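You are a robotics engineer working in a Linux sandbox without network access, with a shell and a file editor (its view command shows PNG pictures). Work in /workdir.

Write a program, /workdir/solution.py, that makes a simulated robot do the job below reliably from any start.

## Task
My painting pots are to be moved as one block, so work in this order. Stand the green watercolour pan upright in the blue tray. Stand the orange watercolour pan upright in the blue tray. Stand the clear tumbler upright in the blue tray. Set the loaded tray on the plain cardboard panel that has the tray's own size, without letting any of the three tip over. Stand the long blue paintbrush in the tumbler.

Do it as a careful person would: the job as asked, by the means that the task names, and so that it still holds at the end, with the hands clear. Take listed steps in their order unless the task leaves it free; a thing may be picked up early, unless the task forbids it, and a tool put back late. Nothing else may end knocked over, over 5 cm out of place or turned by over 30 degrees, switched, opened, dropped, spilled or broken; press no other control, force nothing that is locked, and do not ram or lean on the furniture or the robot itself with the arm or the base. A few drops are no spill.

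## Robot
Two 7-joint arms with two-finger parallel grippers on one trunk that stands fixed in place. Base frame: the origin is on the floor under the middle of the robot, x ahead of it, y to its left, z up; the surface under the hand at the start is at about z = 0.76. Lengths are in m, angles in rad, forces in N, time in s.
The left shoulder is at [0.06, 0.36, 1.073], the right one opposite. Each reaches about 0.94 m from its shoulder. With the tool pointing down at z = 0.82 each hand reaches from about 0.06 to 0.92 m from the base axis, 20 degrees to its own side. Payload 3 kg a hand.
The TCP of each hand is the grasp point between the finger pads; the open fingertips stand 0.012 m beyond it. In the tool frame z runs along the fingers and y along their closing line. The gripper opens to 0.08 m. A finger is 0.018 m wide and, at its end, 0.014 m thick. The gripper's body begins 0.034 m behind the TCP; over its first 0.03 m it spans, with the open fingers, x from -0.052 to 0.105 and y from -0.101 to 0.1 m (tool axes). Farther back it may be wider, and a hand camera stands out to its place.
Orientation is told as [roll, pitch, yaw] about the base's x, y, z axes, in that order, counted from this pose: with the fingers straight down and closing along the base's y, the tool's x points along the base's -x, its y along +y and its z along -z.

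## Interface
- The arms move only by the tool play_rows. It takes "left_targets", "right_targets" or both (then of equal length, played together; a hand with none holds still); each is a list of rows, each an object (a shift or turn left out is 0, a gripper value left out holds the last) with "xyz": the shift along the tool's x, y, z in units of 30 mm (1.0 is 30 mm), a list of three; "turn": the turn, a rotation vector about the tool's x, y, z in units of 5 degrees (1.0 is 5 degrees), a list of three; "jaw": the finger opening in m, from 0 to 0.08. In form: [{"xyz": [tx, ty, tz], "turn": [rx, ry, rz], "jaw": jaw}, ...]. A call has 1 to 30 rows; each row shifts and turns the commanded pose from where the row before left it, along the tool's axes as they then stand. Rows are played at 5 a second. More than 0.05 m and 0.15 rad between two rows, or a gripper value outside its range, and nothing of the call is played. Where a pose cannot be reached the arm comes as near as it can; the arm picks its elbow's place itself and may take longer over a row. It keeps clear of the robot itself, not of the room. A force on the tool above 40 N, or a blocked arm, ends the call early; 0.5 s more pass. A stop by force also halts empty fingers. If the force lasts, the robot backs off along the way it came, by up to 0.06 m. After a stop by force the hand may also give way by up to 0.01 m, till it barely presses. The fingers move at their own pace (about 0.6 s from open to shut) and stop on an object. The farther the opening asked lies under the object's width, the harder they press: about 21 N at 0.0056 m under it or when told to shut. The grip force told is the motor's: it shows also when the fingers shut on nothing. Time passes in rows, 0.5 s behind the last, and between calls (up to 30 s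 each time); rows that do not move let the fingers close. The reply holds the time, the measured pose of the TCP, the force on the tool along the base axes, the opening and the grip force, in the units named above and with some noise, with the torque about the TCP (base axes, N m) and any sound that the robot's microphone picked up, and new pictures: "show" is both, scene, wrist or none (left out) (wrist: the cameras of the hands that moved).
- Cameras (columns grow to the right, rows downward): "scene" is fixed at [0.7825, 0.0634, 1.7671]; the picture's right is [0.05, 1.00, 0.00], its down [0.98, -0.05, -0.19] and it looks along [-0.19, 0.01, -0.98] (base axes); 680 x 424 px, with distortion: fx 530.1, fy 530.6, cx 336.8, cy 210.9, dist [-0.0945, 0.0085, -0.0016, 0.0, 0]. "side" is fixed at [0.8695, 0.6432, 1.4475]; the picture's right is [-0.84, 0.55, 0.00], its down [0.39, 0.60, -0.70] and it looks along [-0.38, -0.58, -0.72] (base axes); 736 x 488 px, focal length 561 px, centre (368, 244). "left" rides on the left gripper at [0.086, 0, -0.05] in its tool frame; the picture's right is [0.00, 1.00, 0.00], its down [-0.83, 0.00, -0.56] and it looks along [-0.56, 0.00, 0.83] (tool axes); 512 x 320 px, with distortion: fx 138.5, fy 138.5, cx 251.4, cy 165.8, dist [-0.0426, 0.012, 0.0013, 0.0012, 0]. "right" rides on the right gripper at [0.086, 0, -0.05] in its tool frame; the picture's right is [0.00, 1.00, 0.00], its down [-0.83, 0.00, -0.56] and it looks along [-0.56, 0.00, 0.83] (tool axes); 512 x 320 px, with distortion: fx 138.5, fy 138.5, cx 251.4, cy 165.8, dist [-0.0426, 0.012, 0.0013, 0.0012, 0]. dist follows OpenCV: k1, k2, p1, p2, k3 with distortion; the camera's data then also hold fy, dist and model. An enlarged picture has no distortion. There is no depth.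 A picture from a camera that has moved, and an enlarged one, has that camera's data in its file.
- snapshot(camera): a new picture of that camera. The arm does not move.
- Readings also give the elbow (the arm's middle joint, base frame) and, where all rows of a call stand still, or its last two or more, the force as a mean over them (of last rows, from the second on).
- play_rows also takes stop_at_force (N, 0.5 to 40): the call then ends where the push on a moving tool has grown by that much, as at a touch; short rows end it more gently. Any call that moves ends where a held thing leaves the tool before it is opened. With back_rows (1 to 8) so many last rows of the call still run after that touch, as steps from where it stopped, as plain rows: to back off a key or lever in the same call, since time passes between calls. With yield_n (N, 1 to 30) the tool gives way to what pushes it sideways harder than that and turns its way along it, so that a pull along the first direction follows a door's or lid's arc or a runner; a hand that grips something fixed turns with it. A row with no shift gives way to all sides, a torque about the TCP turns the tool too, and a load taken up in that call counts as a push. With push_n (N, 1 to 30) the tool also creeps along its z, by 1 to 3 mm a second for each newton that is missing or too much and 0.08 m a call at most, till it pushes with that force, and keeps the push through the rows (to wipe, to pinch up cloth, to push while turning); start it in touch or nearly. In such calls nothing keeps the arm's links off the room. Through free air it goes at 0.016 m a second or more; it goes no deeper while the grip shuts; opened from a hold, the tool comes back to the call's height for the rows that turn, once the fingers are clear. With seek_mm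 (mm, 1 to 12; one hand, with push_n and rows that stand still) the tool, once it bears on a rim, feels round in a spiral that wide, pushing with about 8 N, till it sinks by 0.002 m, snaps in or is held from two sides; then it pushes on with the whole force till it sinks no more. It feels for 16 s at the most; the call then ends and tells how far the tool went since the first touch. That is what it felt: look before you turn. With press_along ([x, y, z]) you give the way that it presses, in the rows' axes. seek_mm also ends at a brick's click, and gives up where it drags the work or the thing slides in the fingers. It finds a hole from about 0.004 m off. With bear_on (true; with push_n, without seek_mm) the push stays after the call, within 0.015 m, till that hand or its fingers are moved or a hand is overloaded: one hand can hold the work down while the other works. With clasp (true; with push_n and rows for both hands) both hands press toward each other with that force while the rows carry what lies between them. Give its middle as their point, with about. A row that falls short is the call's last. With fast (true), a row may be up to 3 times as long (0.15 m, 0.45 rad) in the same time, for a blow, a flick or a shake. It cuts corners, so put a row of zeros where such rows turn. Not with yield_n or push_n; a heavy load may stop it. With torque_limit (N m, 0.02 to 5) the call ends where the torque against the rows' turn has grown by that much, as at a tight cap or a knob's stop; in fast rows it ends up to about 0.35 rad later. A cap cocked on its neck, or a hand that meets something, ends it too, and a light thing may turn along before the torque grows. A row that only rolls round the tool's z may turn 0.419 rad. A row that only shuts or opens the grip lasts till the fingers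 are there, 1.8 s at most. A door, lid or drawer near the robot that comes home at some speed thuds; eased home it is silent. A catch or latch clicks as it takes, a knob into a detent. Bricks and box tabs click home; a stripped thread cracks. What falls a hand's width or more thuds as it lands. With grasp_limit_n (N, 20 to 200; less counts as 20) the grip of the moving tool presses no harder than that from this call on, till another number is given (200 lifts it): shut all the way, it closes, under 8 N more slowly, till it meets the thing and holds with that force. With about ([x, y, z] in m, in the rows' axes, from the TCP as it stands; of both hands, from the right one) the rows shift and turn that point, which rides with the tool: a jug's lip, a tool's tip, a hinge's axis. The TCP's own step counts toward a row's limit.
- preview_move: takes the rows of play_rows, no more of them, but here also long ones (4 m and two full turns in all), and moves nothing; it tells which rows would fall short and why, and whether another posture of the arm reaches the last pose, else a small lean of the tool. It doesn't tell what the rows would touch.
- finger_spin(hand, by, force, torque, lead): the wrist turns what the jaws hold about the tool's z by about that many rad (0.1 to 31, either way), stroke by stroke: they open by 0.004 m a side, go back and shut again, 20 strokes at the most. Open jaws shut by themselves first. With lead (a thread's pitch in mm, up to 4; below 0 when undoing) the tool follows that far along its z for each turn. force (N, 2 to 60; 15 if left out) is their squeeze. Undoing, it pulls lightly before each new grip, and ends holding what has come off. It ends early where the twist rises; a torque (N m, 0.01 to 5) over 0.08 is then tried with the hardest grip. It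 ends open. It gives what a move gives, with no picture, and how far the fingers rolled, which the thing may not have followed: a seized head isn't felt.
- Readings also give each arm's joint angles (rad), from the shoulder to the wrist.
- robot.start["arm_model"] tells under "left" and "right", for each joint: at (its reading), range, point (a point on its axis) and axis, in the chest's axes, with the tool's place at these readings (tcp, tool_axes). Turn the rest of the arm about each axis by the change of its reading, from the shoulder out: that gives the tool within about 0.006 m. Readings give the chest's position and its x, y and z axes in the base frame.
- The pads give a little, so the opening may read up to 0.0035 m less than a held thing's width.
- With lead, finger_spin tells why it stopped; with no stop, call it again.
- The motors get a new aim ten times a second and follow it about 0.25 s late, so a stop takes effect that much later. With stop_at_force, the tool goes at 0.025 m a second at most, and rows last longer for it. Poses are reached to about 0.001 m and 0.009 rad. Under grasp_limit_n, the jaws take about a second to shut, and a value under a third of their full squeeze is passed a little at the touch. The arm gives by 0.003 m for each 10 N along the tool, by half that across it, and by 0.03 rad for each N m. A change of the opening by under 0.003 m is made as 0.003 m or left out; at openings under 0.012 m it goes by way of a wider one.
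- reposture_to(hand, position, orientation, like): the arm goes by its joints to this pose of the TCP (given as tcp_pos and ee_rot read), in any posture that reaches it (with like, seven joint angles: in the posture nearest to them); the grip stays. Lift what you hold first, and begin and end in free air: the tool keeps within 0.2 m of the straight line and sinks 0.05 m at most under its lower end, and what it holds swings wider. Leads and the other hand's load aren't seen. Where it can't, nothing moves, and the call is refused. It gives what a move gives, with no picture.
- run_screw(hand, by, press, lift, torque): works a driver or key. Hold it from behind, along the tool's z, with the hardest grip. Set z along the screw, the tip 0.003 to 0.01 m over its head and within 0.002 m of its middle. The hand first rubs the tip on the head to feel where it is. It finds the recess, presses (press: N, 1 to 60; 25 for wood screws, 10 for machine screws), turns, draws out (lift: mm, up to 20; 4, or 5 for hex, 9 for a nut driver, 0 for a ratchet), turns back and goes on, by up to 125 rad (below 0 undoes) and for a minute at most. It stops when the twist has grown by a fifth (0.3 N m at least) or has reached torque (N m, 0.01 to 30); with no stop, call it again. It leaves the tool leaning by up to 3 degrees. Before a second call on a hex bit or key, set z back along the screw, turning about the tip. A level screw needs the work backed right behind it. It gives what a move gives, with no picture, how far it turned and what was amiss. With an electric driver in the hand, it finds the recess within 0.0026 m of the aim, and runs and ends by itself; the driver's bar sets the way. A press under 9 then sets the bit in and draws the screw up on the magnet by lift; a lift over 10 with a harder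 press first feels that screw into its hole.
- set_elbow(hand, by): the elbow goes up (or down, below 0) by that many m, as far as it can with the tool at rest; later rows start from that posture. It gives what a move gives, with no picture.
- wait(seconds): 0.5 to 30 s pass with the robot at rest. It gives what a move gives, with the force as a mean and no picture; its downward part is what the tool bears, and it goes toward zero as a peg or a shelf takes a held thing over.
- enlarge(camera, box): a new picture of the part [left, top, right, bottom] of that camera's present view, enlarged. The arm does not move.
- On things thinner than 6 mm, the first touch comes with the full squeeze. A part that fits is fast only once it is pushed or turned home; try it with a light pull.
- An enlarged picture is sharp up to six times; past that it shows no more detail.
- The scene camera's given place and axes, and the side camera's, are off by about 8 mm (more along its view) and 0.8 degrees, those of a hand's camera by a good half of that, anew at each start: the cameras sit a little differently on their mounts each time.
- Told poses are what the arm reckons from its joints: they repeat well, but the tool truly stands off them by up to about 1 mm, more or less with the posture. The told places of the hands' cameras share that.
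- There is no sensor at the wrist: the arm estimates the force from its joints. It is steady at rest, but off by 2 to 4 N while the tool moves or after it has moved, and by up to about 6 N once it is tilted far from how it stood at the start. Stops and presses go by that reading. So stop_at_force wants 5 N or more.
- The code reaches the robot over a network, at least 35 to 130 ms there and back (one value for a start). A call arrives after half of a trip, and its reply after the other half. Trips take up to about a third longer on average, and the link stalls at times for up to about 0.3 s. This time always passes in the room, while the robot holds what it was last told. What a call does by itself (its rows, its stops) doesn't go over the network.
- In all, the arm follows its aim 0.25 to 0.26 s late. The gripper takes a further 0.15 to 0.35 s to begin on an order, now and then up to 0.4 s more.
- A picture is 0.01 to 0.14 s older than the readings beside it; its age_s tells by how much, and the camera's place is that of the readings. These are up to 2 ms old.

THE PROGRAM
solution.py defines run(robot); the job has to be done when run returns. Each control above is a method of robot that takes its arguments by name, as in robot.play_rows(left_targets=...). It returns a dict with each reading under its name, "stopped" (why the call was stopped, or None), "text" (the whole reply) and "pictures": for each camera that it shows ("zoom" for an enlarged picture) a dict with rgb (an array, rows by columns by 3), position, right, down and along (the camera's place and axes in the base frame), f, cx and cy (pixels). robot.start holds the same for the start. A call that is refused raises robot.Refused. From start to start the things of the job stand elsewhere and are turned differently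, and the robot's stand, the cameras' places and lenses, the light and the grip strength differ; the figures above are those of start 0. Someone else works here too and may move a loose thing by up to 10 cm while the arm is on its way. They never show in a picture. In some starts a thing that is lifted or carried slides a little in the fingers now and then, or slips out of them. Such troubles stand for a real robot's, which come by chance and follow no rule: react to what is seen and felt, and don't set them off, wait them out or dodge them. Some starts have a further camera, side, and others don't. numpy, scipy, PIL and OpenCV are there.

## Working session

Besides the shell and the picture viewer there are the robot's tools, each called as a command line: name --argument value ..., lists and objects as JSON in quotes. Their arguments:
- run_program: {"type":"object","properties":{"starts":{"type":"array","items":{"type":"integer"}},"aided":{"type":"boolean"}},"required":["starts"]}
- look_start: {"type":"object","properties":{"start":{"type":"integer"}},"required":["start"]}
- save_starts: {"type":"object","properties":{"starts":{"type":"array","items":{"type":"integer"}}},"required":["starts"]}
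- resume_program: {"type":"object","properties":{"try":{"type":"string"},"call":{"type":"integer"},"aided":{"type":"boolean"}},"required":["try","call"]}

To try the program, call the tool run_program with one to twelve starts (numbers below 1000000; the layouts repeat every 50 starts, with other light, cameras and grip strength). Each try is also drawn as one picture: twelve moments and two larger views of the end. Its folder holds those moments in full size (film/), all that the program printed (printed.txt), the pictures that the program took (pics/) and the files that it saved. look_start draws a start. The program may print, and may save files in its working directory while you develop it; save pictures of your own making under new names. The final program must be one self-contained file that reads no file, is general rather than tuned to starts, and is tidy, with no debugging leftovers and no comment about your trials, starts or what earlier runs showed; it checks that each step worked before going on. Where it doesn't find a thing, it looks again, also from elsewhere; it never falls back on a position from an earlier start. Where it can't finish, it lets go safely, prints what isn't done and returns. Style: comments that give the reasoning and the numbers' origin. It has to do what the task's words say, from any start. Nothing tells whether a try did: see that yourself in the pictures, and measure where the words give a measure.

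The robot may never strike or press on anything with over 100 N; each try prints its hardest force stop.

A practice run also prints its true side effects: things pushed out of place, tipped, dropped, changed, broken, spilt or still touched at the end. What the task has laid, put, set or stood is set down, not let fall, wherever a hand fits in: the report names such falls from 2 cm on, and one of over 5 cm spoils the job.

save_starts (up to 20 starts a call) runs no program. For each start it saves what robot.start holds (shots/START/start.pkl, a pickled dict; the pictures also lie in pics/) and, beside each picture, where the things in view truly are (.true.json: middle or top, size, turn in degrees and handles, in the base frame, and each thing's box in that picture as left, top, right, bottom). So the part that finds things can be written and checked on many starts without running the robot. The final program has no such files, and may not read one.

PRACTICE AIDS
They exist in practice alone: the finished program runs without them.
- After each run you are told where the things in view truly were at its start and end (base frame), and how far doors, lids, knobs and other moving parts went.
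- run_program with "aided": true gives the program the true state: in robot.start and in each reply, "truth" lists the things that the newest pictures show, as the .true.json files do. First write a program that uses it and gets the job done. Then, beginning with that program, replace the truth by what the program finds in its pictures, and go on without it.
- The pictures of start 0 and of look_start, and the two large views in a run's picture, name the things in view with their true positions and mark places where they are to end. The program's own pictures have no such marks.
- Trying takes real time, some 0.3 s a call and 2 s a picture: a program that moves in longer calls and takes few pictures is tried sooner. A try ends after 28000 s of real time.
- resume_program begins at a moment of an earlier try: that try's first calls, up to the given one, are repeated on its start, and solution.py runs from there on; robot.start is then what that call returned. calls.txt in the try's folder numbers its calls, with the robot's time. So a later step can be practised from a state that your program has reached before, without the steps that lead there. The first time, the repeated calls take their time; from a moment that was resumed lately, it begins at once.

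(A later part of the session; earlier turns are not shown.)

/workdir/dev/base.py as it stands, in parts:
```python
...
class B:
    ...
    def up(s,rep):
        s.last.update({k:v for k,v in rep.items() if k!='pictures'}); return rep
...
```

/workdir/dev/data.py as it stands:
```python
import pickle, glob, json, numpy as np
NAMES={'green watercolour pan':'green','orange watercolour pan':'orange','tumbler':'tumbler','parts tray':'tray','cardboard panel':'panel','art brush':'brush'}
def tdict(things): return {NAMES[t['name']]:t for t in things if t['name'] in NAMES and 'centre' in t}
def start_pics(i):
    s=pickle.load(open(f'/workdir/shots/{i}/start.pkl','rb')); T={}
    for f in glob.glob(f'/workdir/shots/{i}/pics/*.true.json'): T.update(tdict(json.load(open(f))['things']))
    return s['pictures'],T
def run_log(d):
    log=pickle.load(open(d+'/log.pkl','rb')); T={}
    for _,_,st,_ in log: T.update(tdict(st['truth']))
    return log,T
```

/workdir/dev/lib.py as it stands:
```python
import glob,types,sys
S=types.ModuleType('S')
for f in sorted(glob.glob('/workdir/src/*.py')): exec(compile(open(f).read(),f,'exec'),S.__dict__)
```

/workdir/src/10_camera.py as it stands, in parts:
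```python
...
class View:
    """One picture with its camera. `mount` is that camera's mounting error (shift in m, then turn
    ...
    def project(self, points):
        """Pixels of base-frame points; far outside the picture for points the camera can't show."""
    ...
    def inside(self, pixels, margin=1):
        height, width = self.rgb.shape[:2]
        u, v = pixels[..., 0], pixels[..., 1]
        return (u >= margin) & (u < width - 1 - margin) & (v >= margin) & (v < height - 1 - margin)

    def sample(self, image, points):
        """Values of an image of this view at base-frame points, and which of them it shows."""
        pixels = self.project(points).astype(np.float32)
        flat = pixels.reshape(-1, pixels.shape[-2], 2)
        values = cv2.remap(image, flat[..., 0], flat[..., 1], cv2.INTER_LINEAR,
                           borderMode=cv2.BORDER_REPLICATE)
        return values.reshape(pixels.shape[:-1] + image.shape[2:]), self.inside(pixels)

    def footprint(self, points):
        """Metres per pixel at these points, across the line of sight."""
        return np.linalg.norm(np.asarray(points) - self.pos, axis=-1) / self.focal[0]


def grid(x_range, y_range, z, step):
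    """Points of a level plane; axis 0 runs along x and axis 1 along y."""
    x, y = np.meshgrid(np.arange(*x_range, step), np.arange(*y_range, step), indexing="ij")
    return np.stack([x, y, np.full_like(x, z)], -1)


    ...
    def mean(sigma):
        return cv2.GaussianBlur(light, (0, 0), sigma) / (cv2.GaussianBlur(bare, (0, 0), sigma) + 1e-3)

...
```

View /workdir/dev/v.png

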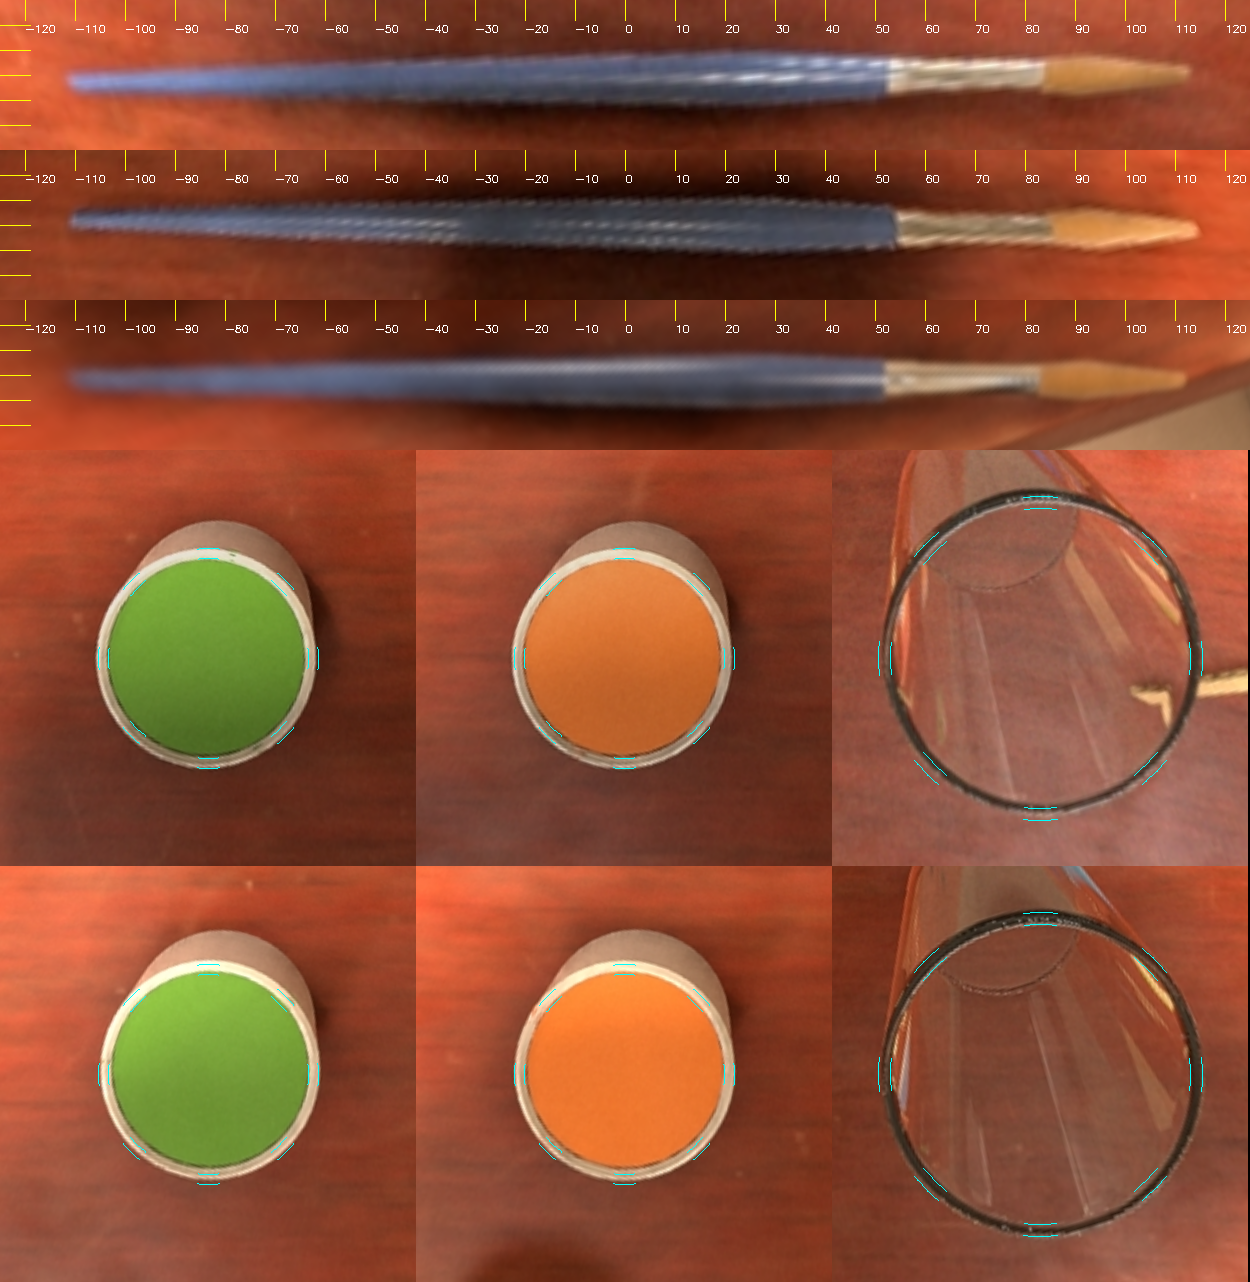

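```bash
cd /workdir; cat > src/05_geometry.py <<'E'
# ----------------------------------------------------------------------------------------------
# Geometry
# ----------------------------------------------------------------------------------------------

class Pose:
    """A place and the axes (as columns) of a frame."""

    def __init__(self, pos, axes):
        self.pos = np.array(pos, float)
        self.axes = np.array(axes, float)

    @classmethod
    def level(cls, pos, yaw):
        return cls(pos, about_z(yaw))

    def __call__(self, points):
        return self.pos + np.asarray(points, float) @ self.axes.T

    def __matmul__(self, other):
        return Pose(self(other.pos), self.axes @ other.axes)

    def inverse(self):
        return Pose(-self.pos @ self.axes, self.axes.T)

    def shifted(self, by):
        return Pose(self.pos + by, self.axes)

    @property
    def yaw(self):
        return np.arctan2(self.axes[1, 0], self.axes[0, 0])

    @property
    def tilt(self):
        return np.arccos(np.clip(self.axes[2, 2], -1, 1))


def about_z(angle):
    c, s = np.cos(angle), np.sin(angle)
    return np.array([[c, -s, 0], [s, c, 0], [0, 0, 1]])


def about_y(angle):
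    c, s = np.cos(angle), np.sin(angle)
    return np.array([[c, 0, s], [0, 1, 0], [-s, 0, c]])


def unit(vectors):
    return vectors / np.maximum(np.linalg.norm(vectors, axis=-1, keepdims=True), 1e-12)


def wrap(angle, period=2 * np.pi):
    return (angle + period / 2) % period - period / 2


def box_distance(points, half, corner=0.0):
    """Signed distance of points from a centred box (in 2 or 3 dimensions) with rounded corners."""
    beyond = np.abs(points) - (np.asarray(half) - corner)
    return np.linalg.norm(np.maximum(beyond, 0), axis=-1) + np.minimum(beyond.max(-1), 0) - corner

E
cat > src/20_vision.py <<'E'
# ----------------------------------------------------------------------------------------------
# Finding things: a coarse template search on a level plane, then a fit of the thing's outline
# ----------------------------------------------------------------------------------------------

def ramp(values, low, high):
    return np.clip((values - low) / (high - low), 0, 1)


def colour_map(view, kind):
    """Per-pixel measures. They are ratios of the colour channels, so light and shade drop out.
    As logarithms, red/green is about 0.75 for the table, 0.55 for orange paint, 0.25 for cardboard
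    and -0.3 for green paint; green/blue is 0.45, 0.85, 0.45 and 1.0; blue/red is -1.2 for the
    table and above 0 for the tray and the brush's handle."""
    if kind not in view.maps:
        r, g, b = np.moveaxis(np.log(cv2.GaussianBlur(view.rgb, (0, 0), 0.6) + 5), -1, 0)
        red, yellow, blue = r - g, g - b, b - r
        view.maps[kind] = {
            "table": lambda: ramp(red, 0.38, 0.52) * ramp(red - yellow, -0.08, 0.08),
            "green": lambda: ramp(-red, -0.05, 0.08) * ramp(yellow, 0.1, 0.3),
            "orange": lambda: ramp(red, 0.15, 0.3) * ramp(yellow - red, -0.2, -0.05)
            * ramp(-blue, 0.6, 0.9),
            "cardboard": lambda: ramp(-red, -0.55, -0.42) * ramp(-blue, 0.05, 0.2) * ramp(g, 3.7, 4.1),
            "blue": lambda: ramp(blue, -0.3, -0.05),
            "bluish": lambda: ramp(blue, -0.8, -0.1) * ramp(-yellow, -0.3, -0.1),
            "blueness": lambda: blue,
            "paint": lambda: -b,
            "brightness": lambda: g,
            "darkness": lambda: -r,
        }[kind]().astype(np.float32)
    return view.maps[kind]


def circle_outline(radius, z, count=48):
    angles = np.arange(count) * 2 * np.pi / count
    normals = np.stack([np.cos(angles), np.sin(angles), 0 * angles], -1)
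    return radius * normals + [0, 0, z], normals


def rectangle_outline(half, corner, z):
    """Points about 6 mm apart on the straight parts of a rectangle's sides, with their normals."""
    points, normals = [], []
    for axis, sign in itertools.product((0, 1), (-1, 1)):
        reach = half[1 - axis] - corner
        for along in np.linspace(-reach, reach, int(reach / 0.003)):
            points.append(np.insert([along, z], axis, sign * half[axis]))
            normals.append(sign * np.eye(3)[axis])
    return np.array(points), np.array(normals)


class Shape:
    """What a thing looks like. Its frame has the origin in the middle of its foot and z up."""
    period = 0.0        # of its turn about z; 0 for a round thing
    line_width = 0.0    # its outline is a step, or else a line that wide
    least = 0.6         # share of the outline that has to show

    def coarse_map(self, view, points, step):
        return view.sample(colour_map(view, self.colour), points)

    def bands(self, x, y):
        """Where the coarse map is to be high, and where low."""
        distance = box_distance(np.stack([x, y], -1), self.half, self.corner)
        return distance < -self.slack, (distance > self.slack) & (distance < self.slack + 0.01)

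    def probes(self):
        """Points that have to show the thing's own colour."""
        return circle_outline(0.5 * self.half[1], self.level, 16)[0]

    def has_colour(self, view, pose):
        values, shown = view.sample(colour_map(view, self.colour), pose(self.probes()))
        return shown.any() and values[shown].mean() > 0.5


class Pan(Shape):
    """Known by the disc of paint within its white rim."""
    half, corner, slack, level = (PAN_RADIUS,) * 2, PAN_RADIUS, 0.004, PAN_HEIGHT - 0.001
    edge, contrast, size = "paint", 0.12, 0.03

    def __init__(self, colour):
        self.colour = colour

    def outline(self, eye):
        return circle_outline(0.0197, self.level)


class Tumbler(Shape):
    """The glass is clear but for its rim, which shows as a dark ring."""
    level, line_width = TUMBLER_HEIGHT - 0.0005, 0.0026
    edge, contrast, size = "darkness", 0.07, 0.05
    least = 0.7
    ring = 0.0313

    def outline(self, eye):
        return circle_outline(self.ring, self.level, 64)

    def coarse_map(self, view, points, step):
        dark, shown = view.sample(colour_map(view, "darkness"), points)
        thin = cv2.morphologyEx(dark, cv2.MORPH_TOPHAT, np.ones((5, 5), np.uint8))
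        return ramp(thin, 0.03, 0.2).astype(np.float32), shown

    def bands(self, x, y):
        distance = np.abs(np.hypot(x, y) - self.ring)
        return distance < 0.0012, (distance > 0.004) & (distance < 0.008)

    def has_colour(self, view, pose):
        return True


class Tray(Shape):
    """Known by its blue silhouette: the rim on the far sides and the foot on the near ones."""
    half, corner, slack, level = TRAY_HALF, 0.01, 0.008, TRAY_HEIGHT / 2
    colour, edge, contrast, size, period = "blue", "blueness", 0.3, 0.1, np.pi

    def outline(self, eye):
        points, normals = rectangle_outline(self.half, 0.012, TRAY_HEIGHT)
        points[np.sum((eye - points) * normals, -1) > 0, 2] = 0.001
        return points, normals

    def probes(self):
        # The rim, which stays in sight when the tray is full.
        return rectangle_outline(np.subtract(self.half, 0.002), 0.012, TRAY_HEIGHT)[0]


class Panel(Shape):
    half, corner, slack, level = TRAY_HALF, 0.0, 0.004, PANEL_HEIGHT
    colour, edge, contrast, size, period = "cardboard", "brightness", 0.15, 0.1, np.pi
    least = 0.7

    def outline(self, eye):
        return rectangle_outline(self.half, 0.004, self.level)


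class Brush(Shape):
    """Known by its tapered blue handle; its x runs toward the bristles."""
    level = BRUSH_RADIUS
    colour, edge, contrast, size, period = "bluish", "blueness", 0.25, 0.125, 2 * np.pi
    profile = ((-0.112, -0.08, -0.05, -0.02, 0.025, 0.0525),        # along the handle
               (0.0017, 0.003, 0.004, 0.0047, 0.0051, 0.0042))      # its radius there

    def outline(self, eye):
        x = np.linspace(-0.106, 0.048, 24)
        radius = np.interp(x, *self.profile)
        # A round handle's silhouette lies across the line of sight.
        side = unit(np.cross(eye - [0, 0, self.level], [1.0, 0, 0]))
        slope = np.gradient(radius, x)[:, None] * [-1.0, 0, 0]
        axis = x[:, None] * [1.0, 0, 0] + [0, 0, self.level]
        ends = np.repeat([[-0.112, 0, self.level], [0.0525, 0, self.level]], 3, 0)
        ends += np.array([-0.0005, 0, 0.0005, -0.0015, 0, 0.0015])[:, None] * side
        points = np.vstack([axis + radius[:, None] * side, axis - radius[:, None] * side, ends])
        normals = np.vstack([slope + side, slope - side, np.repeat([[-1.0, 0, 0], [1, 0, 0]], 3, 0)])
        return points, unit(normals)

    def bands(self, x, y):
        along = (x > -0.1) & (x < 0.05)
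        beyond = (x > 0.06) & (x < 0.11) | (x > -0.14) & (x < -0.12)
        return along & (np.abs(y) < 0.003), along & (np.abs(np.abs(y) - 0.011) < 0.002) | (
            beyond & (np.abs(y) < 0.003))

    def probes(self):
        return np.linspace(-0.07, 0.045, 16)[:, None] * [1.0, 0, 0] + [0, 0, self.level]


SHAPES = {"green pan": Pan("green"), "orange pan": Pan("orange"), "tumbler": Tumbler(),
          "tray": Tray(), "panel": Panel(), "brush": Brush()}


def trace_edges(view, shape, pose, reach):
    """Looks across the expected outline, `reach` m to both sides, for the thing's edge. Returns the
    outline's points, the pixels found, the directions searched and which edges are clear."""
    local, normals = shape.outline(pose.inverse()(view.pos))
    points, normals = pose(local), normals @ pose.axes.T
    pixels = view.project(points)
    eps = 1e-4
    outward = view.project(points + eps * normals) - pixels
    across = unit(outward)
    if not isinstance(shape, Brush):
        tangent = unit(view.project(points + eps * np.cross(pose.axes[:, 2], normals)) - pixels)
        across = unit(outward - tangent * np.sum(outward * tangent, -1, keepdims=True))
    scale = np.median(view.footprint(points))
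    fine = max(0.33, 0.0002 / scale)        # pixels between samples
    span = int(np.ceil(max(reach / scale, 1.5) / fine))
    lag = int(round(max(shape.line_width / scale, 0.0007 / scale, 1.4) / fine))
    offsets = np.arange(-span - lag, span + lag + 1) * fine
    where = (pixels[:, None] + offsets[:, None] * across[:, None]).astype(np.float32)
    line = cv2.remap(colour_map(view, shape.edge), where[..., 0], where[..., 1], cv2.INTER_LINEAR,
                     borderMode=cv2.BORDER_REPLICATE)
    line = cv2.GaussianBlur(line, (2 * lag + 1, 1), lag / 2.5)
    inner, middle, outer = line[:, :-2 * lag], line[:, lag:-lag], line[:, 2 * lag:]
    if shape.line_width:
        strength = middle - np.maximum(inner, outer)
    else:
        strength = inner - outer
    # Of several clear edges the one nearest to the expected place wins.
    weight = 1 - 0.5 * np.linspace(-1, 1, 2 * span + 1) ** 2
    best = np.argmax(np.sqrt(np.maximum(strength, 0)) * weight ** 0.5, axis=1)
    rows = np.arange(len(best))
    for _ in range(lag):
        ahead, behind = np.minimum(best + 1, 2 * span), np.maximum(best - 1, 0)
        best = np.choose(np.argmax([strength[rows, i] for i in (best, ahead, behind)], 0),
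                         (best, ahead, behind))
    clear = (strength[rows, best] > shape.contrast) & view.inside(pixels, 2)
    return local, pixels + ((best - span) * fine)[:, None] * across, across, clear


def fit(view, shape, pose, reaches, free=None):
    """Moves the pose till the outline lies on the picture's edges. `free` lists the motions allowed
    (shift and turn, base axes); by default those of a thing that stands on a level surface.
    Returns the pose and the share of the outline that lies on an edge."""
    if free is None:
        free = np.eye(6)[[0, 1, 5] if shape.period else [0, 1]]
    free = np.asarray(free, float)
    share = 0.0
    for reach in reaches:
        local, found, across, clear = trace_edges(view, shape, pose, reach)
        if clear.mean() < 0.3:
            return pose, 0.0
        scale = view.footprint(pose(local))
        tolerance = np.maximum(0.0009, 0.8 * scale)

        def moved(amounts):
            motion = amounts @ free
            return Pose(pose.pos + motion[:3], Rotation.from_rotvec(motion[3:]).as_matrix() @ pose.axes)

        def misses(trial):
            return np.sum((view.project(trial(local)) - found) * across, -1) * scale

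        for softness in (reach, reach / 2, reach / 4, 0.0):
            miss = misses(pose)
            slopes = np.stack([(misses(moved(1e-4 * e)) - miss) / 1e-4 for e in np.eye(len(free))], -1)
            weights = clear / (1 + (miss / np.maximum(tolerance, softness)) ** 2) ** 2
            normal = slopes.T @ (slopes * weights[:, None])
            # A slight damping leaves alone what the visible edges don't determine.
            damping = np.diag(1e-3 * np.sum(slopes[clear] ** 2, 0) + 1e-9)
            pose = moved(-np.linalg.solve(normal + damping, slopes.T @ (weights * miss)))
        share = np.mean(clear & (np.abs(misses(pose)) < tolerance))
    return pose, share


def candidates(view, shape, z, area, count):
    """The best places and turns of the shape's template, for a foot at height z."""
    step = 0.0015 if shape.line_width else 0.0025
    pad = shape.size + 0.02
    points = grid(*[(low - pad, high + pad) for low, high in area], z + shape.level, step)
    values, shown = shape.coarse_map(view, points, step)
    values = values * shown
    cells = int(pad / step)
    x, y = np.mgrid[-cells:cells + 1, -cells:cells + 1] * step
    best, best_yaw = np.full(values.shape, -1.0, np.float32), np.zeros(values.shape)
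    for yaw in np.arange(0, shape.period or 0.01, np.radians(4 if isinstance(shape, Brush) else 7.5)):
        high, low = shape.bands(x * np.cos(yaw) + y * np.sin(yaw), y * np.cos(yaw) - x * np.sin(yaw))
        score = cv2.filter2D(values, -1, (high / high.sum() - low / low.sum()).astype(np.float32),
                             borderType=cv2.BORDER_CONSTANT)
        best_yaw[score > best] = yaw
        best = np.maximum(best, score)
    best[:cells] = best[-cells:] = best[:, :cells] = best[:, -cells:] = -1
    poses = []
    for _ in range(count):
        i, j = np.unravel_index(best.argmax(), best.shape)
        if best[i, j] < 0.2:
            break
        poses.append(Pose.level([*points[i, j, :2], z], best_yaw[i, j]))
        cv2.circle(best, (int(j), int(i)), int(0.025 / step), -1, -1)
    return poses


def detect(view, shape, z, area=WORK_AREA):
    """The thing's pose and the share of its outline seen, or (None, 0) if the view doesn't show it."""
    best = None, 0.0
    for pose in candidates(view, shape, z, area, 4):
        wide = 0.014 if shape.period else 0.005
        for start in [pose] + ([pose @ Pose.level([-0.06, 0, 0], np.pi)] if isinstance(shape, Brush) else []):
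            found, share = fit(view, shape, start, (wide, wide / 2, 0.003, 0.002))
            if share >= max(shape.least, best[1]) and shape.has_colour(view, found):
                best = found, share
    return best

E
cat > src/00_head.py <<'E'
import itertools

import cv2
import numpy as np
from scipy.optimize import least_squares
from scipy.spatial.transform import Rotation

HANDS = ("left", "right")
TABLE_Z = 0.76
WORK_AREA = ((0.36, 0.92), (-0.70, 0.70))
PIXEL_OFFSET = -0.5
PAN_RADIUS, PAN_HEIGHT = 0.022, 0.018
TUMBLER_RADIUS, TUMBLER_HEIGHT = 0.0325, 0.085
TRAY_HALF, TRAY_HEIGHT, TRAY_FLOOR, TRAY_WALL = (0.075, 0.05), 0.03, 0.004, 0.003
PANEL_HEIGHT = 0.003
BRUSH_RADIUS = 0.005

E
cat > dev/t5.py <<'E'
import sys; sys.path.insert(0,'dev')
from lib import S; from data import *; import cv2,time
np.set_printoptions(precision=1,suppress=True,linewidth=150)
K={'green':'green pan','orange':'orange pan'}
def err(p,t,sh):
    e=(p.pos[:2]-t['centre'][:2])*1000
    return e, (np.degrees(S.wrap(p.yaw-np.radians(t['yaw']),sh.period)) if sh.period else 0)
if __name__=='__main__':
  for d in sorted(glob.glob('runs/006_*')):
    log,T=run_log(d); M=pickle.load(open(d+'/mounts.pkl','rb')); out=[]
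    for tag,c,st,p in log:
        if tag in NAMES and 'dist' not in p:
            n=NAMES[tag]; sh=S.SHAPES[K.get(n,n)]; v=S.View(p,c,M[c]); cc=T[n]['centre']
            t=time.time(); pose,share=S.detect(v,sh,0.76,[(cc[i]-.1,cc[i]+.1) for i in (0,1)])
            if pose is None: out.append(n+' NONE'); continue
            e,a=err(pose,T[n],sh); out.append(f'{n} {e} {a:.1f} {share:.2f}')
    print(d[9:],' | '.join(out))
E
python3 dev/t5.py
```

```text
start1 green [ 0.6 -0.8] 0.0 1.00 | orange [ 0.7 -0.9] 0.0 1.00 | tray [ 0.  -0.1] 0.2 0.88 | tumbler [-1.1  0.2] 0.0 1.00 | panel [-0.7  0.6] -0.1 1.00 | brush [-0.7 -0.6] 0.3 0.96
start12 green [-0.3  0.1] 0.0 1.00 | orange [-0.1 -0.2] 0.0 1.00 | tray [-0.3  0.5] -0.3 0.82 | tumbler [-0.   0.3] 0.0 1.00 | panel [0.6 0.5] -0.3 1.00 | brush [-0.4  0.9] -0.5 1.00
start26 green [ 0.6 -0.1] 0.0 1.00 | orange [0.8 0.2] 0.0 1.00 | tray [0.4 0.6] 0.3 0.97 | tumbler [-1.1  0.5] 0.0 1.00 | panel [-0.7  0.8] 0.4 1.00 | brush [-1.2 -0.4] -0.1 0.94
start4 green [ 0.8 -0.7] 0.0 1.00 | orange [ 1.  -0.4] 0.0 1.00 | tray [-0.2  0.1] 0.2 1.00 | tumbler [-0.2  0.4] 0.0 1.00 | panel [0.6 0.7] 0.2 1.00 | brush [ 0.3 -0.5] 0.5 0.96
start7 green [-0.2 -1. ] 0.0 1.00 | orange [-0.1 -0.8] 0.0 1.00 | tray [-0.8 -0.2] -0.1 1.00 | tumbler [-0.4  0. ] 0.0 1.00 | panel [-0.2  0.4] 0.4 1.00 | brush [-0.1 -0.7] 0.8 1.00
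start9 green [ 0.6 -0.5] 0.0 1.00 | orange [ 0.  -0.4] 0.0 1.00 | tray [-0.  -0.2] -0.4 1.00 | tumbler [0.2 0.6] 0.0 0.94 | panel [0.4 0.7] 0.2 1.00 | brush [0.3 1.4] -0.6 0.96
```

```bash
cd /workdir; cat > dev/t6.py <<'E'
import sys; sys.path.insert(0,'dev')
from t5 import *
from collections import Counter
from multiprocessing import Pool
cv2.setNumThreads(1)
def job(a):
    kind,i=a; out=[]
    if kind=='s':
        pics,T=start_pics(i); views=[(f'{i}{c}',c,S.View(p,c,np.zeros(6))) for c,p in pics.items()]
    else:
        log,T=run_log(i); M=pickle.load(open(i+'/mounts.pkl','rb'))
        views=[(f'{i[14:]}:{k}{c}',tag+('w' if c!='scene' else ''),S.View(p,c,M[c])) for k,(tag,c,st,p) in enumerate(log) if tag in('cal','park','mid')]
    for tag,c,v in views:
        for n in ('green','orange','tumbler','tray','panel','brush'):
            if n not in T: continue
            sh=S.SHAPES[K.get(n,n)]; t=time.time(); pose,share=S.detect(v,sh,0.76); dt=time.time()-t
            if pose is None: out.append((tag,c,n,'none',0,dt)); continue
            e,a=err(pose,T[n],sh)
            ok=np.linalg.norm(e)<(35 if kind=='s' else 6) and abs(a)<5
            out.append((tag,c,n,'ok' if ok else f'BAD {pose.pos[:2]*1000} e{e} a{a:.0f}',share,dt))
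    return out
if __name__=='__main__':
    res=sum(Pool(2).map(job,[('s',i) for i in range(30)]+[('r',d) for d in sorted(glob.glob('runs/006_*'))]),[])
    pickle.dump(res,open('dev/t6.pkl','wb'))
    for n in ('green','orange','tumbler','tray','panel','brush'):
        print(n,'time %.2f'%np.mean([r[5] for r in res if r[2]==n]),{c:'%d/%d'%(sum(r[3]=='ok' for r in res if r[2]==n and r[1]==c),sum(1 for r in res if r[2]==n and r[1]==c)) for c in ('scene','side','left','right','park','mid','calw')})
    for r in res:
        if r[3].startswith('BAD'): print(r[0],r[2],r[3],round(r[4],2))
E
time python3 dev/t6.py | head -70
```

```text
green time 0.05 {'scene': '0/30', 'side': '12/30', 'left': '2/30', 'right': '0/30', 'park': '0/6', 'mid': '1/6', 'calw': '1/36'}
orange time 0.06 {'scene': '0/30', 'side': '3/30', 'left': '0/30', 'right': '0/30', 'park': '0/6', 'mid': '0/6', 'calw': '3/36'}
tumbler time 0.13 {'scene': '1/30', 'side': '12/30', 'left': '0/30', 'right': '1/30', 'park': '1/6', 'mid': '4/6', 'calw': '10/36'}
tray time 0.43 {'scene': '25/30', 'side': '29/30', 'left': '26/30', 'right': '26/30', 'park': '6/6', 'mid': '3/6', 'calw': '21/36'}
panel time 0.43 {'scene': '16/26', 'side': '13/26', 'left': '4/26', 'right': '9/26', 'park': '6/6', 'mid': '4/6', 'calw': '15/36'}
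brush time 1.61 {'scene': '20/30', 'side': '29/30', 'left': '17/30', 'right': '21/30', 'park': '5/6', 'mid': '5/6', 'calw': '18/36'}
0left brush BAD [562.7 108. ] e[-14.3 -52. ] a-179 0.76
1left brush BAD [516.4 244.9] e[-15.6  56.9] a179 0.78
2right brush BAD [538.5 149.9] e[-16.5  27.9] a179 0.69
2left brush BAD [530.3 171.1] e[-24.7  49.1] a179 0.72
4scene orange BAD [361.1 615.2] e[-158.9  415.2] a0 0.73
5scene panel BAD [ 703.9 -455.5] e[36.9  7.5] a0 1.0
5scene brush BAD [613.7  40.6] e[14.7 59.6] a178 0.74
6scene brush BAD [553.6 140.6] e[30.6 45.6] a-178 0.65
6right brush BAD [545.7 157.5] e[22.7 62.5] a-178 0.81
7right orange BAD [865.3 325.2] e[335.3  -4.8] a0 0.6
8scene brush BAD [502.5  55.8] e[ 2.5 55.8] a-179 0.72
8right panel BAD [ 772.3 -545. ] e[212.3 -27. ] a-62 0.75
8left brush BAD [502.5  66.7] e[ 2.5 66.7] a178 0.76
9left brush BAD [537.3 -70. ] e[ -9.7 -16. ] a179 0.85
10scene brush BAD [567.7  98.7] e[-60.3 -19.3] a178 0.78
10left brush BAD [566.3 104.1] e[-61.7 -13.9] a177 0.69
11scene tray BAD [604.2 151.7] e[ 1.2 36.7] a-1 0.89
11scene brush BAD [566.8   1.1] e[-1.2 38.1] a-3 0.8
11right orange BAD [909.6 450.3] e[329.6 197.3] a0 0.6
12scene brush BAD [585.9  12.3] e[ 18.9 -58.7] a178 0.7
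12right tray BAD [685.8  85.1] e[9.8 1.1] a-6 0.73
12right brush BAD [580.6   5.7] e[ 13.6 -65.3] a-178 0.76
12left brush BAD [570.8  72.5] e[3.8 1.5] a179 0.94
13scene brush BAD [576.7 -21.5] e[19.7 71.5] a-180 0.78
15right brush BAD [607.1 -95.5] e[ 14.1 -57.5] a-178 0.72
15left brush BAD [604.8 -90.8] e[ 11.8 -52.8] a-179 0.72
16scene brush BAD [579.4 -38.6] e[ -3.6 -45.6] a-178 0.7
16right brush BAD [581.8 -32. ] e[ -1.2 -39. ] a-179 0.72
17left brush BAD [554.6  39.1] e[25.6 39.1] a-177 0.65
18right brush BAD [524.7  41.8] e[-11.3  37.8] a179 0.74
19right brush BAD [528.5 -70.1] e[-7.5 32.9] a179 0.81
20scene brush BAD [480.9 -11.9] e[-9.1 34.1] a-0 0.78
21left orange BAD [ 795.2 -509.4] e[ 172.2 -681.4] a0 0.6
21left brush BAD [ 602.7 -141.9] e[  3.7 -57.9] a-179 0.67
24left brush BAD [578.6 -48.1] e[-11.4 -57.1] a-179 0.72
27left brush BAD [604.7  66. ] e[ 4.7 66. ] a179 0.76
28scene tray BAD [685.2 194.6] e[-34.8  10.6] a1 0.64
28scene panel BAD [ 576.1 -339.3] e[-36.9   5.7] a1 1.0
28scene brush BAD [553.6 155.3] e[-38.4   8.3] a-1 0.76
29right orange BAD [899.6 473. ] e[401.6 -52. ] a0 0.62
29left brush BAD [461.   28.7] e[-0.  41.7] a-177 0.7
1:2left orange BAD [ 810.7 -706.2] e[  163.7 -1041.2] a0 0.71
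1:12right brush BAD [523.5 241.8] e[-8.5 53.8] a-179 0.65
12:0scene brush BAD [571.3  15. ] e[  4.3 -56. ] a178 0.74
12:11right orange BAD [857.4 616.1] e[264.4 240.1] a0 0.77
26:2left orange BAD [ 741.2 -653.2] e[ 182.2 -851.2] a0 0.75
4:2left brush BAD [501.2  -6.6] e[ 1.2 -6.6] a-0 0.94
4:11right orange BAD [767.6 566.8] e[247.6 366.8] a0 0.81
4:12right orange BAD [768.2 581.6] e[248.2 381.6] a0 0.79
7:11right brush BAD [488.3 -87.2] e[  8.3 -15.2] a0 0.74
7:12right brush BAD [466.2 -44.9] e[-13.8  27.1] a-179 0.8
9:2left orange BAD [ 824.6 -657.1] e[  135.6 -1071.1] a0 0.69
9:2left brush BAD [546.2 -55.2] e[-0.8 -1.2] a179 0.94
9:3left orange BAD [ 807.6 -671.3] e[  118.6 -1085.3] a0 0.77
real	4m22.709s
user	7m16.568s
sys	0m8.767s
```

```bash
cd /workdir; python3 - <<'E'
import re
f='src/20_vision.py'; s=open(f).read()
s=s.replace('''            "paint": lambda: -b,
''','''            "whiteness": lambda: b,
''')
s=s.replace('''    """Known by the disc of paint within its white rim."""
    half, corner, slack, level = (PAN_RADIUS,) * 2, PAN_RADIUS, 0.004, PAN_HEIGHT - 0.001
    edge, contrast, size = "paint", 0.12, 0.03
''','''    """Known by the disc of paint and the white ring of its rim."""
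    half, corner, slack, level = (PAN_RADIUS,) * 2, PAN_RADIUS, 0.004, PAN_HEIGHT - 0.0003
    edge, contrast, size, line_width = "whiteness", 0.12, 0.03, 0.0022
    least = 0.7
''')
s=s.replace('''        return circle_outline(0.0197, self.level)
''','''        return circle_outline(0.0208, self.level)

    def strength(self, inner, middle, outer):
        # On the near side the pan's white wall lies next to the ring, so the paint counts most.
        return middle - 0.7 * inner - 0.3 * outer
''')
s=s.replace('''    def probes(self):
        """Points that have''','''    def strength(self, inner, middle, outer):
        """How clear an edge is, from the edge map just inside, on and just outside it."""
        return inner - outer

    def probes(self):
        """Points that have''')
s=s.replace('''    def coarse_map(self, view, points, step):
        dark,''','''    def strength(self, inner, middle, outer):
        return middle - np.maximum(inner, outer)

    def coarse_map(self, view, points, step):
        dark,''')
s=s.replace('''    inner, middle, outer = line[:, :-2 * lag], line[:, lag:-lag], line[:, 2 * lag:]
    if shape.line_width:
        strength = middle - np.maximum(inner, outer)
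    else:
        strength = inner - outer
''','''    strength = shape.strength(line[:, :-2 * lag], line[:, lag:-lag], line[:, 2 * lag:])
''')
s=s.replace("lag = int(round(max(shape.line_width / scale, 0.0007 / scale, 1.4) / fine))","lag = int(round(max(shape.line_width / scale, 0.0007 / scale, 2.0 if shape.line_width else 1.4) / fine))")
s=s.replace("line = cv2.GaussianBlur(line, (2 * lag + 1, 1), lag / 2.5)","line = cv2.GaussianBlur(line, (2 * lag + 1, 1), lag / 4)")
s=s.replace('''        along = (x > -0.1) & (x < 0.05)
        beyond = (x > 0.06) & (x < 0.11) | (x > -0.14) & (x < -0.12)
        return along & (np.abs(y) < 0.003), along & (np.abs(np.abs(y) - 0.011) < 0.002) | (
            beyond & (np.abs(y) < 0.003))
''','''        """The thick part of the handle, centred: which end is which is left to the fit."""
        along, on_axis = np.abs(x) < 0.06, np.abs(y) < 0.003
        beside = along & (np.abs(np.abs(y) - 0.011) < 0.002)
        return along & on_axis, beside | (on_axis & (np.abs(np.abs(x) - 0.105) < 0.015))

    def guesses(self, pose):
        return [pose @ Pose.level([0, 0, 0], turn) @ Pose.level([0.015, 0, 0], 0) for turn in (0, np.pi)]

    def has_colour(self, view, pose):
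        """Besides the blue, the ferrule and the bristles have to lie at the thick end."""
        head = np.linspace(0.058, 0.1, 12)[:, None] * [1.0, 0, 0] + [0, 0, self.level]
        table, shown = view.sample(colour_map(view, "table"), pose(head))
        return super().has_colour(view, pose) and shown.any() and table[shown].mean() < 0.6
''')
s=s.replace('''    def probes(self):
        """Points that have''','''    def guesses(self, pose):
        """The poses to fit from, for a match of the template."""
        return [pose]

    def probes(self):
        """Points that have''')
s=s.replace("for yaw in np.arange(0, shape.period or 0.01, np.radians(4 if isinstance(shape, Brush) else 7.5)):","for yaw in np.arange(0, np.pi, np.radians(5 if isinstance(shape, Brush) else 7.5)) if shape.period else [0.0]:")
s=s.replace("for start in [pose] + ([pose @ Pose.level([-0.06, 0, 0], np.pi)] if isinstance(shape, Brush) else []):","for start in shape.guesses(pose):")
s=s.replace('''    values = values * shown
''','''    # From afar or at a flat angle, anything may look like the thing.
    steep = unit(view.pos - points)[..., 2]
    values = values * (shown & (steep > 0.4) & (view.footprint(points) < 0.0035 * steep ** 0.5))
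''')
s=s.replace("step = 0.0015 if shape.line_width else 0.0025","step = 0.0015 if isinstance(shape, Tumbler) else 0.0025")
open(f,'w').write(s)
E
python3 dev/t5.py; sed -i 's/(35 if kind/(45 if kind/' dev/t6.py; time python3 dev/t6.py | head -50
```

```text
start1 green [ 0.2 -0.6] 0.0 1.00 | orange [ 0.3 -0.7] 0.0 1.00 | tray [ 0.  -0.1] 0.2 0.88 | tumbler [-1.2  0.3] 0.0 1.00 | panel [-0.7  0.6] -0.2 1.00 | brush [-0.8 -0.6] 0.3 0.96
start12 green [-0.6  0.2] 0.0 1.00 | orange [-0.5 -0.1] 0.0 1.00 | tray [-0.4  0.5] -0.3 0.82 | tumbler [-0.   0.3] 0.0 1.00 | panel [0.6 0.5] -0.3 1.00 | brush [-0.4  1.1] -0.5 1.00
start26 green [0.2 0.1] 0.0 1.00 | orange [0.4 0.3] 0.0 1.00 | tray [0.4 0.6] 0.3 0.98 | tumbler [-1.1  0.5] 0.0 1.00 | panel [-0.7  0.8] 0.4 1.00 | brush [-1.2 -0.3] -0.1 0.94
start4 green [ 0.4 -0.5] 0.0 1.00 | orange [ 0.7 -0.3] 0.0 1.00 | tray [-0.2  0.1] 0.2 1.00 | tumbler [-0.2  0.5] 0.0 1.00 | panel [0.6 0.7] 0.2 1.00 | brush [ 0.2 -0.4] 0.4 0.96
start7 green [-0.6 -0.9] 0.0 0.98 | orange [-0.5 -0.7] 0.0 1.00 | tray [-0.8 -0.2] -0.1 1.00 | tumbler [-0.5  0.1] 0.0 1.00 | panel [-0.2  0.4] 0.4 1.00 | brush [-0.  -0.7] 0.8 1.00
start9 green [ 0.1 -0.3] 0.0 1.00 | orange [-0.4 -0.3] 0.0 1.00 | tray [-0.  -0.2] -0.4 1.00 | tumbler [0.2 0.6] 0.0 0.97 | panel [0.4 0.7] 0.2 1.00 | brush [0.3 1.4] -0.6 0.96
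green time 0.06 {'scene': '27/30', 'side': '29/30', 'left': '23/30', 'right': '0/30', 'park': '5/6', 'mid': '1/6', 'calw': '8/36'}
orange time 0.07 {'scene': '25/30', 'side': '23/30', 'left': '23/30', 'right': '0/30', 'park': '3/6', 'mid': '0/6', 'calw': '9/36'}
tumbler time 0.18 {'scene': '7/30', 'side': '18/30', 'left': '0/30', 'right': '7/30', 'park': '4/6', 'mid': '4/6', 'calw': '12/36'}
tray time 0.45 {'scene': '27/30', 'side': '27/30', 'left': '13/30', 'right': '9/30', 'park': '6/6', 'mid': '3/6', 'calw': '16/36'}
panel time 0.45 {'scene': '17/26', 'side': '14/26', 'left': '0/26', 'right': '8/26', 'park': '6/6', 'mid': '4/6', 'calw': '9/36'}
brush time 0.75 {'scene': '26/30', 'side': '24/30', 'left': '12/30', 'right': '20/30', 'park': '6/6', 'mid': '4/6', 'calw': '15/36'}
1left brush BAD [530.  180.3] e[-2.  -7.7] a-179 0.93
2left brush BAD [553.  117.3] e[-2.  -4.7] a-180 0.91
5side brush BAD [589.9 -30.5] e[ -9.1 -11.5] a-180 0.93
9right brush BAD [530.8 -71.9] e[-16.2 -17.9] a-180 0.72
10scene brush BAD [567.2  99.8] e[-60.8 -18.2] a-179 0.78
10right tray BAD [642.4 -10. ] e[-1.6 -1. ] a6 0.7
11scene brush BAD [508.1  -9.5] e[-59.9  27.5] a177 0.78
11right brush BAD [574.2 -31.6] e[6.2 5.4] a-179 0.87
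12left brush BAD [569.4 114.3] e[ 2.4 43.3] a179 0.67
14side brush BAD [478.8 206.2] e[ 1.8 28.2] a-179 0.94
20side brush BAD [491.6 -60.3] e[  1.6 -14.3] a179 0.94
24side brush BAD [598.2   5.8] e[ 8.2 -3.2] a-179 0.94
26side brush BAD [476.2  34. ] e[0.2 5. ] a179 0.76
27left brush BAD [606.1   1.5] e[6.1 1.5] a-178 0.7
28side brush BAD [598.6 145.6] e[ 6.6 -1.4] a-179 0.93
29scene brush BAD [463.5 -29.1] e[  2.5 -16.1] a-180 0.94
26:12right tray BAD [605.7  78.9] e[-4.3  2.9] a6 0.64
7:11right brush BAD [492.4 -97.6] e[ 12.4 -25.6] a-0 0.7
9:11right brush BAD [552.  -47.4] e[5.  6.6] a1 0.94
9:12right brush BAD [549.9 -49.9] e[2.9 4.1] a-180 0.91
real	3m10.413s
user	5m6.053s
sys	0m11.412s
```

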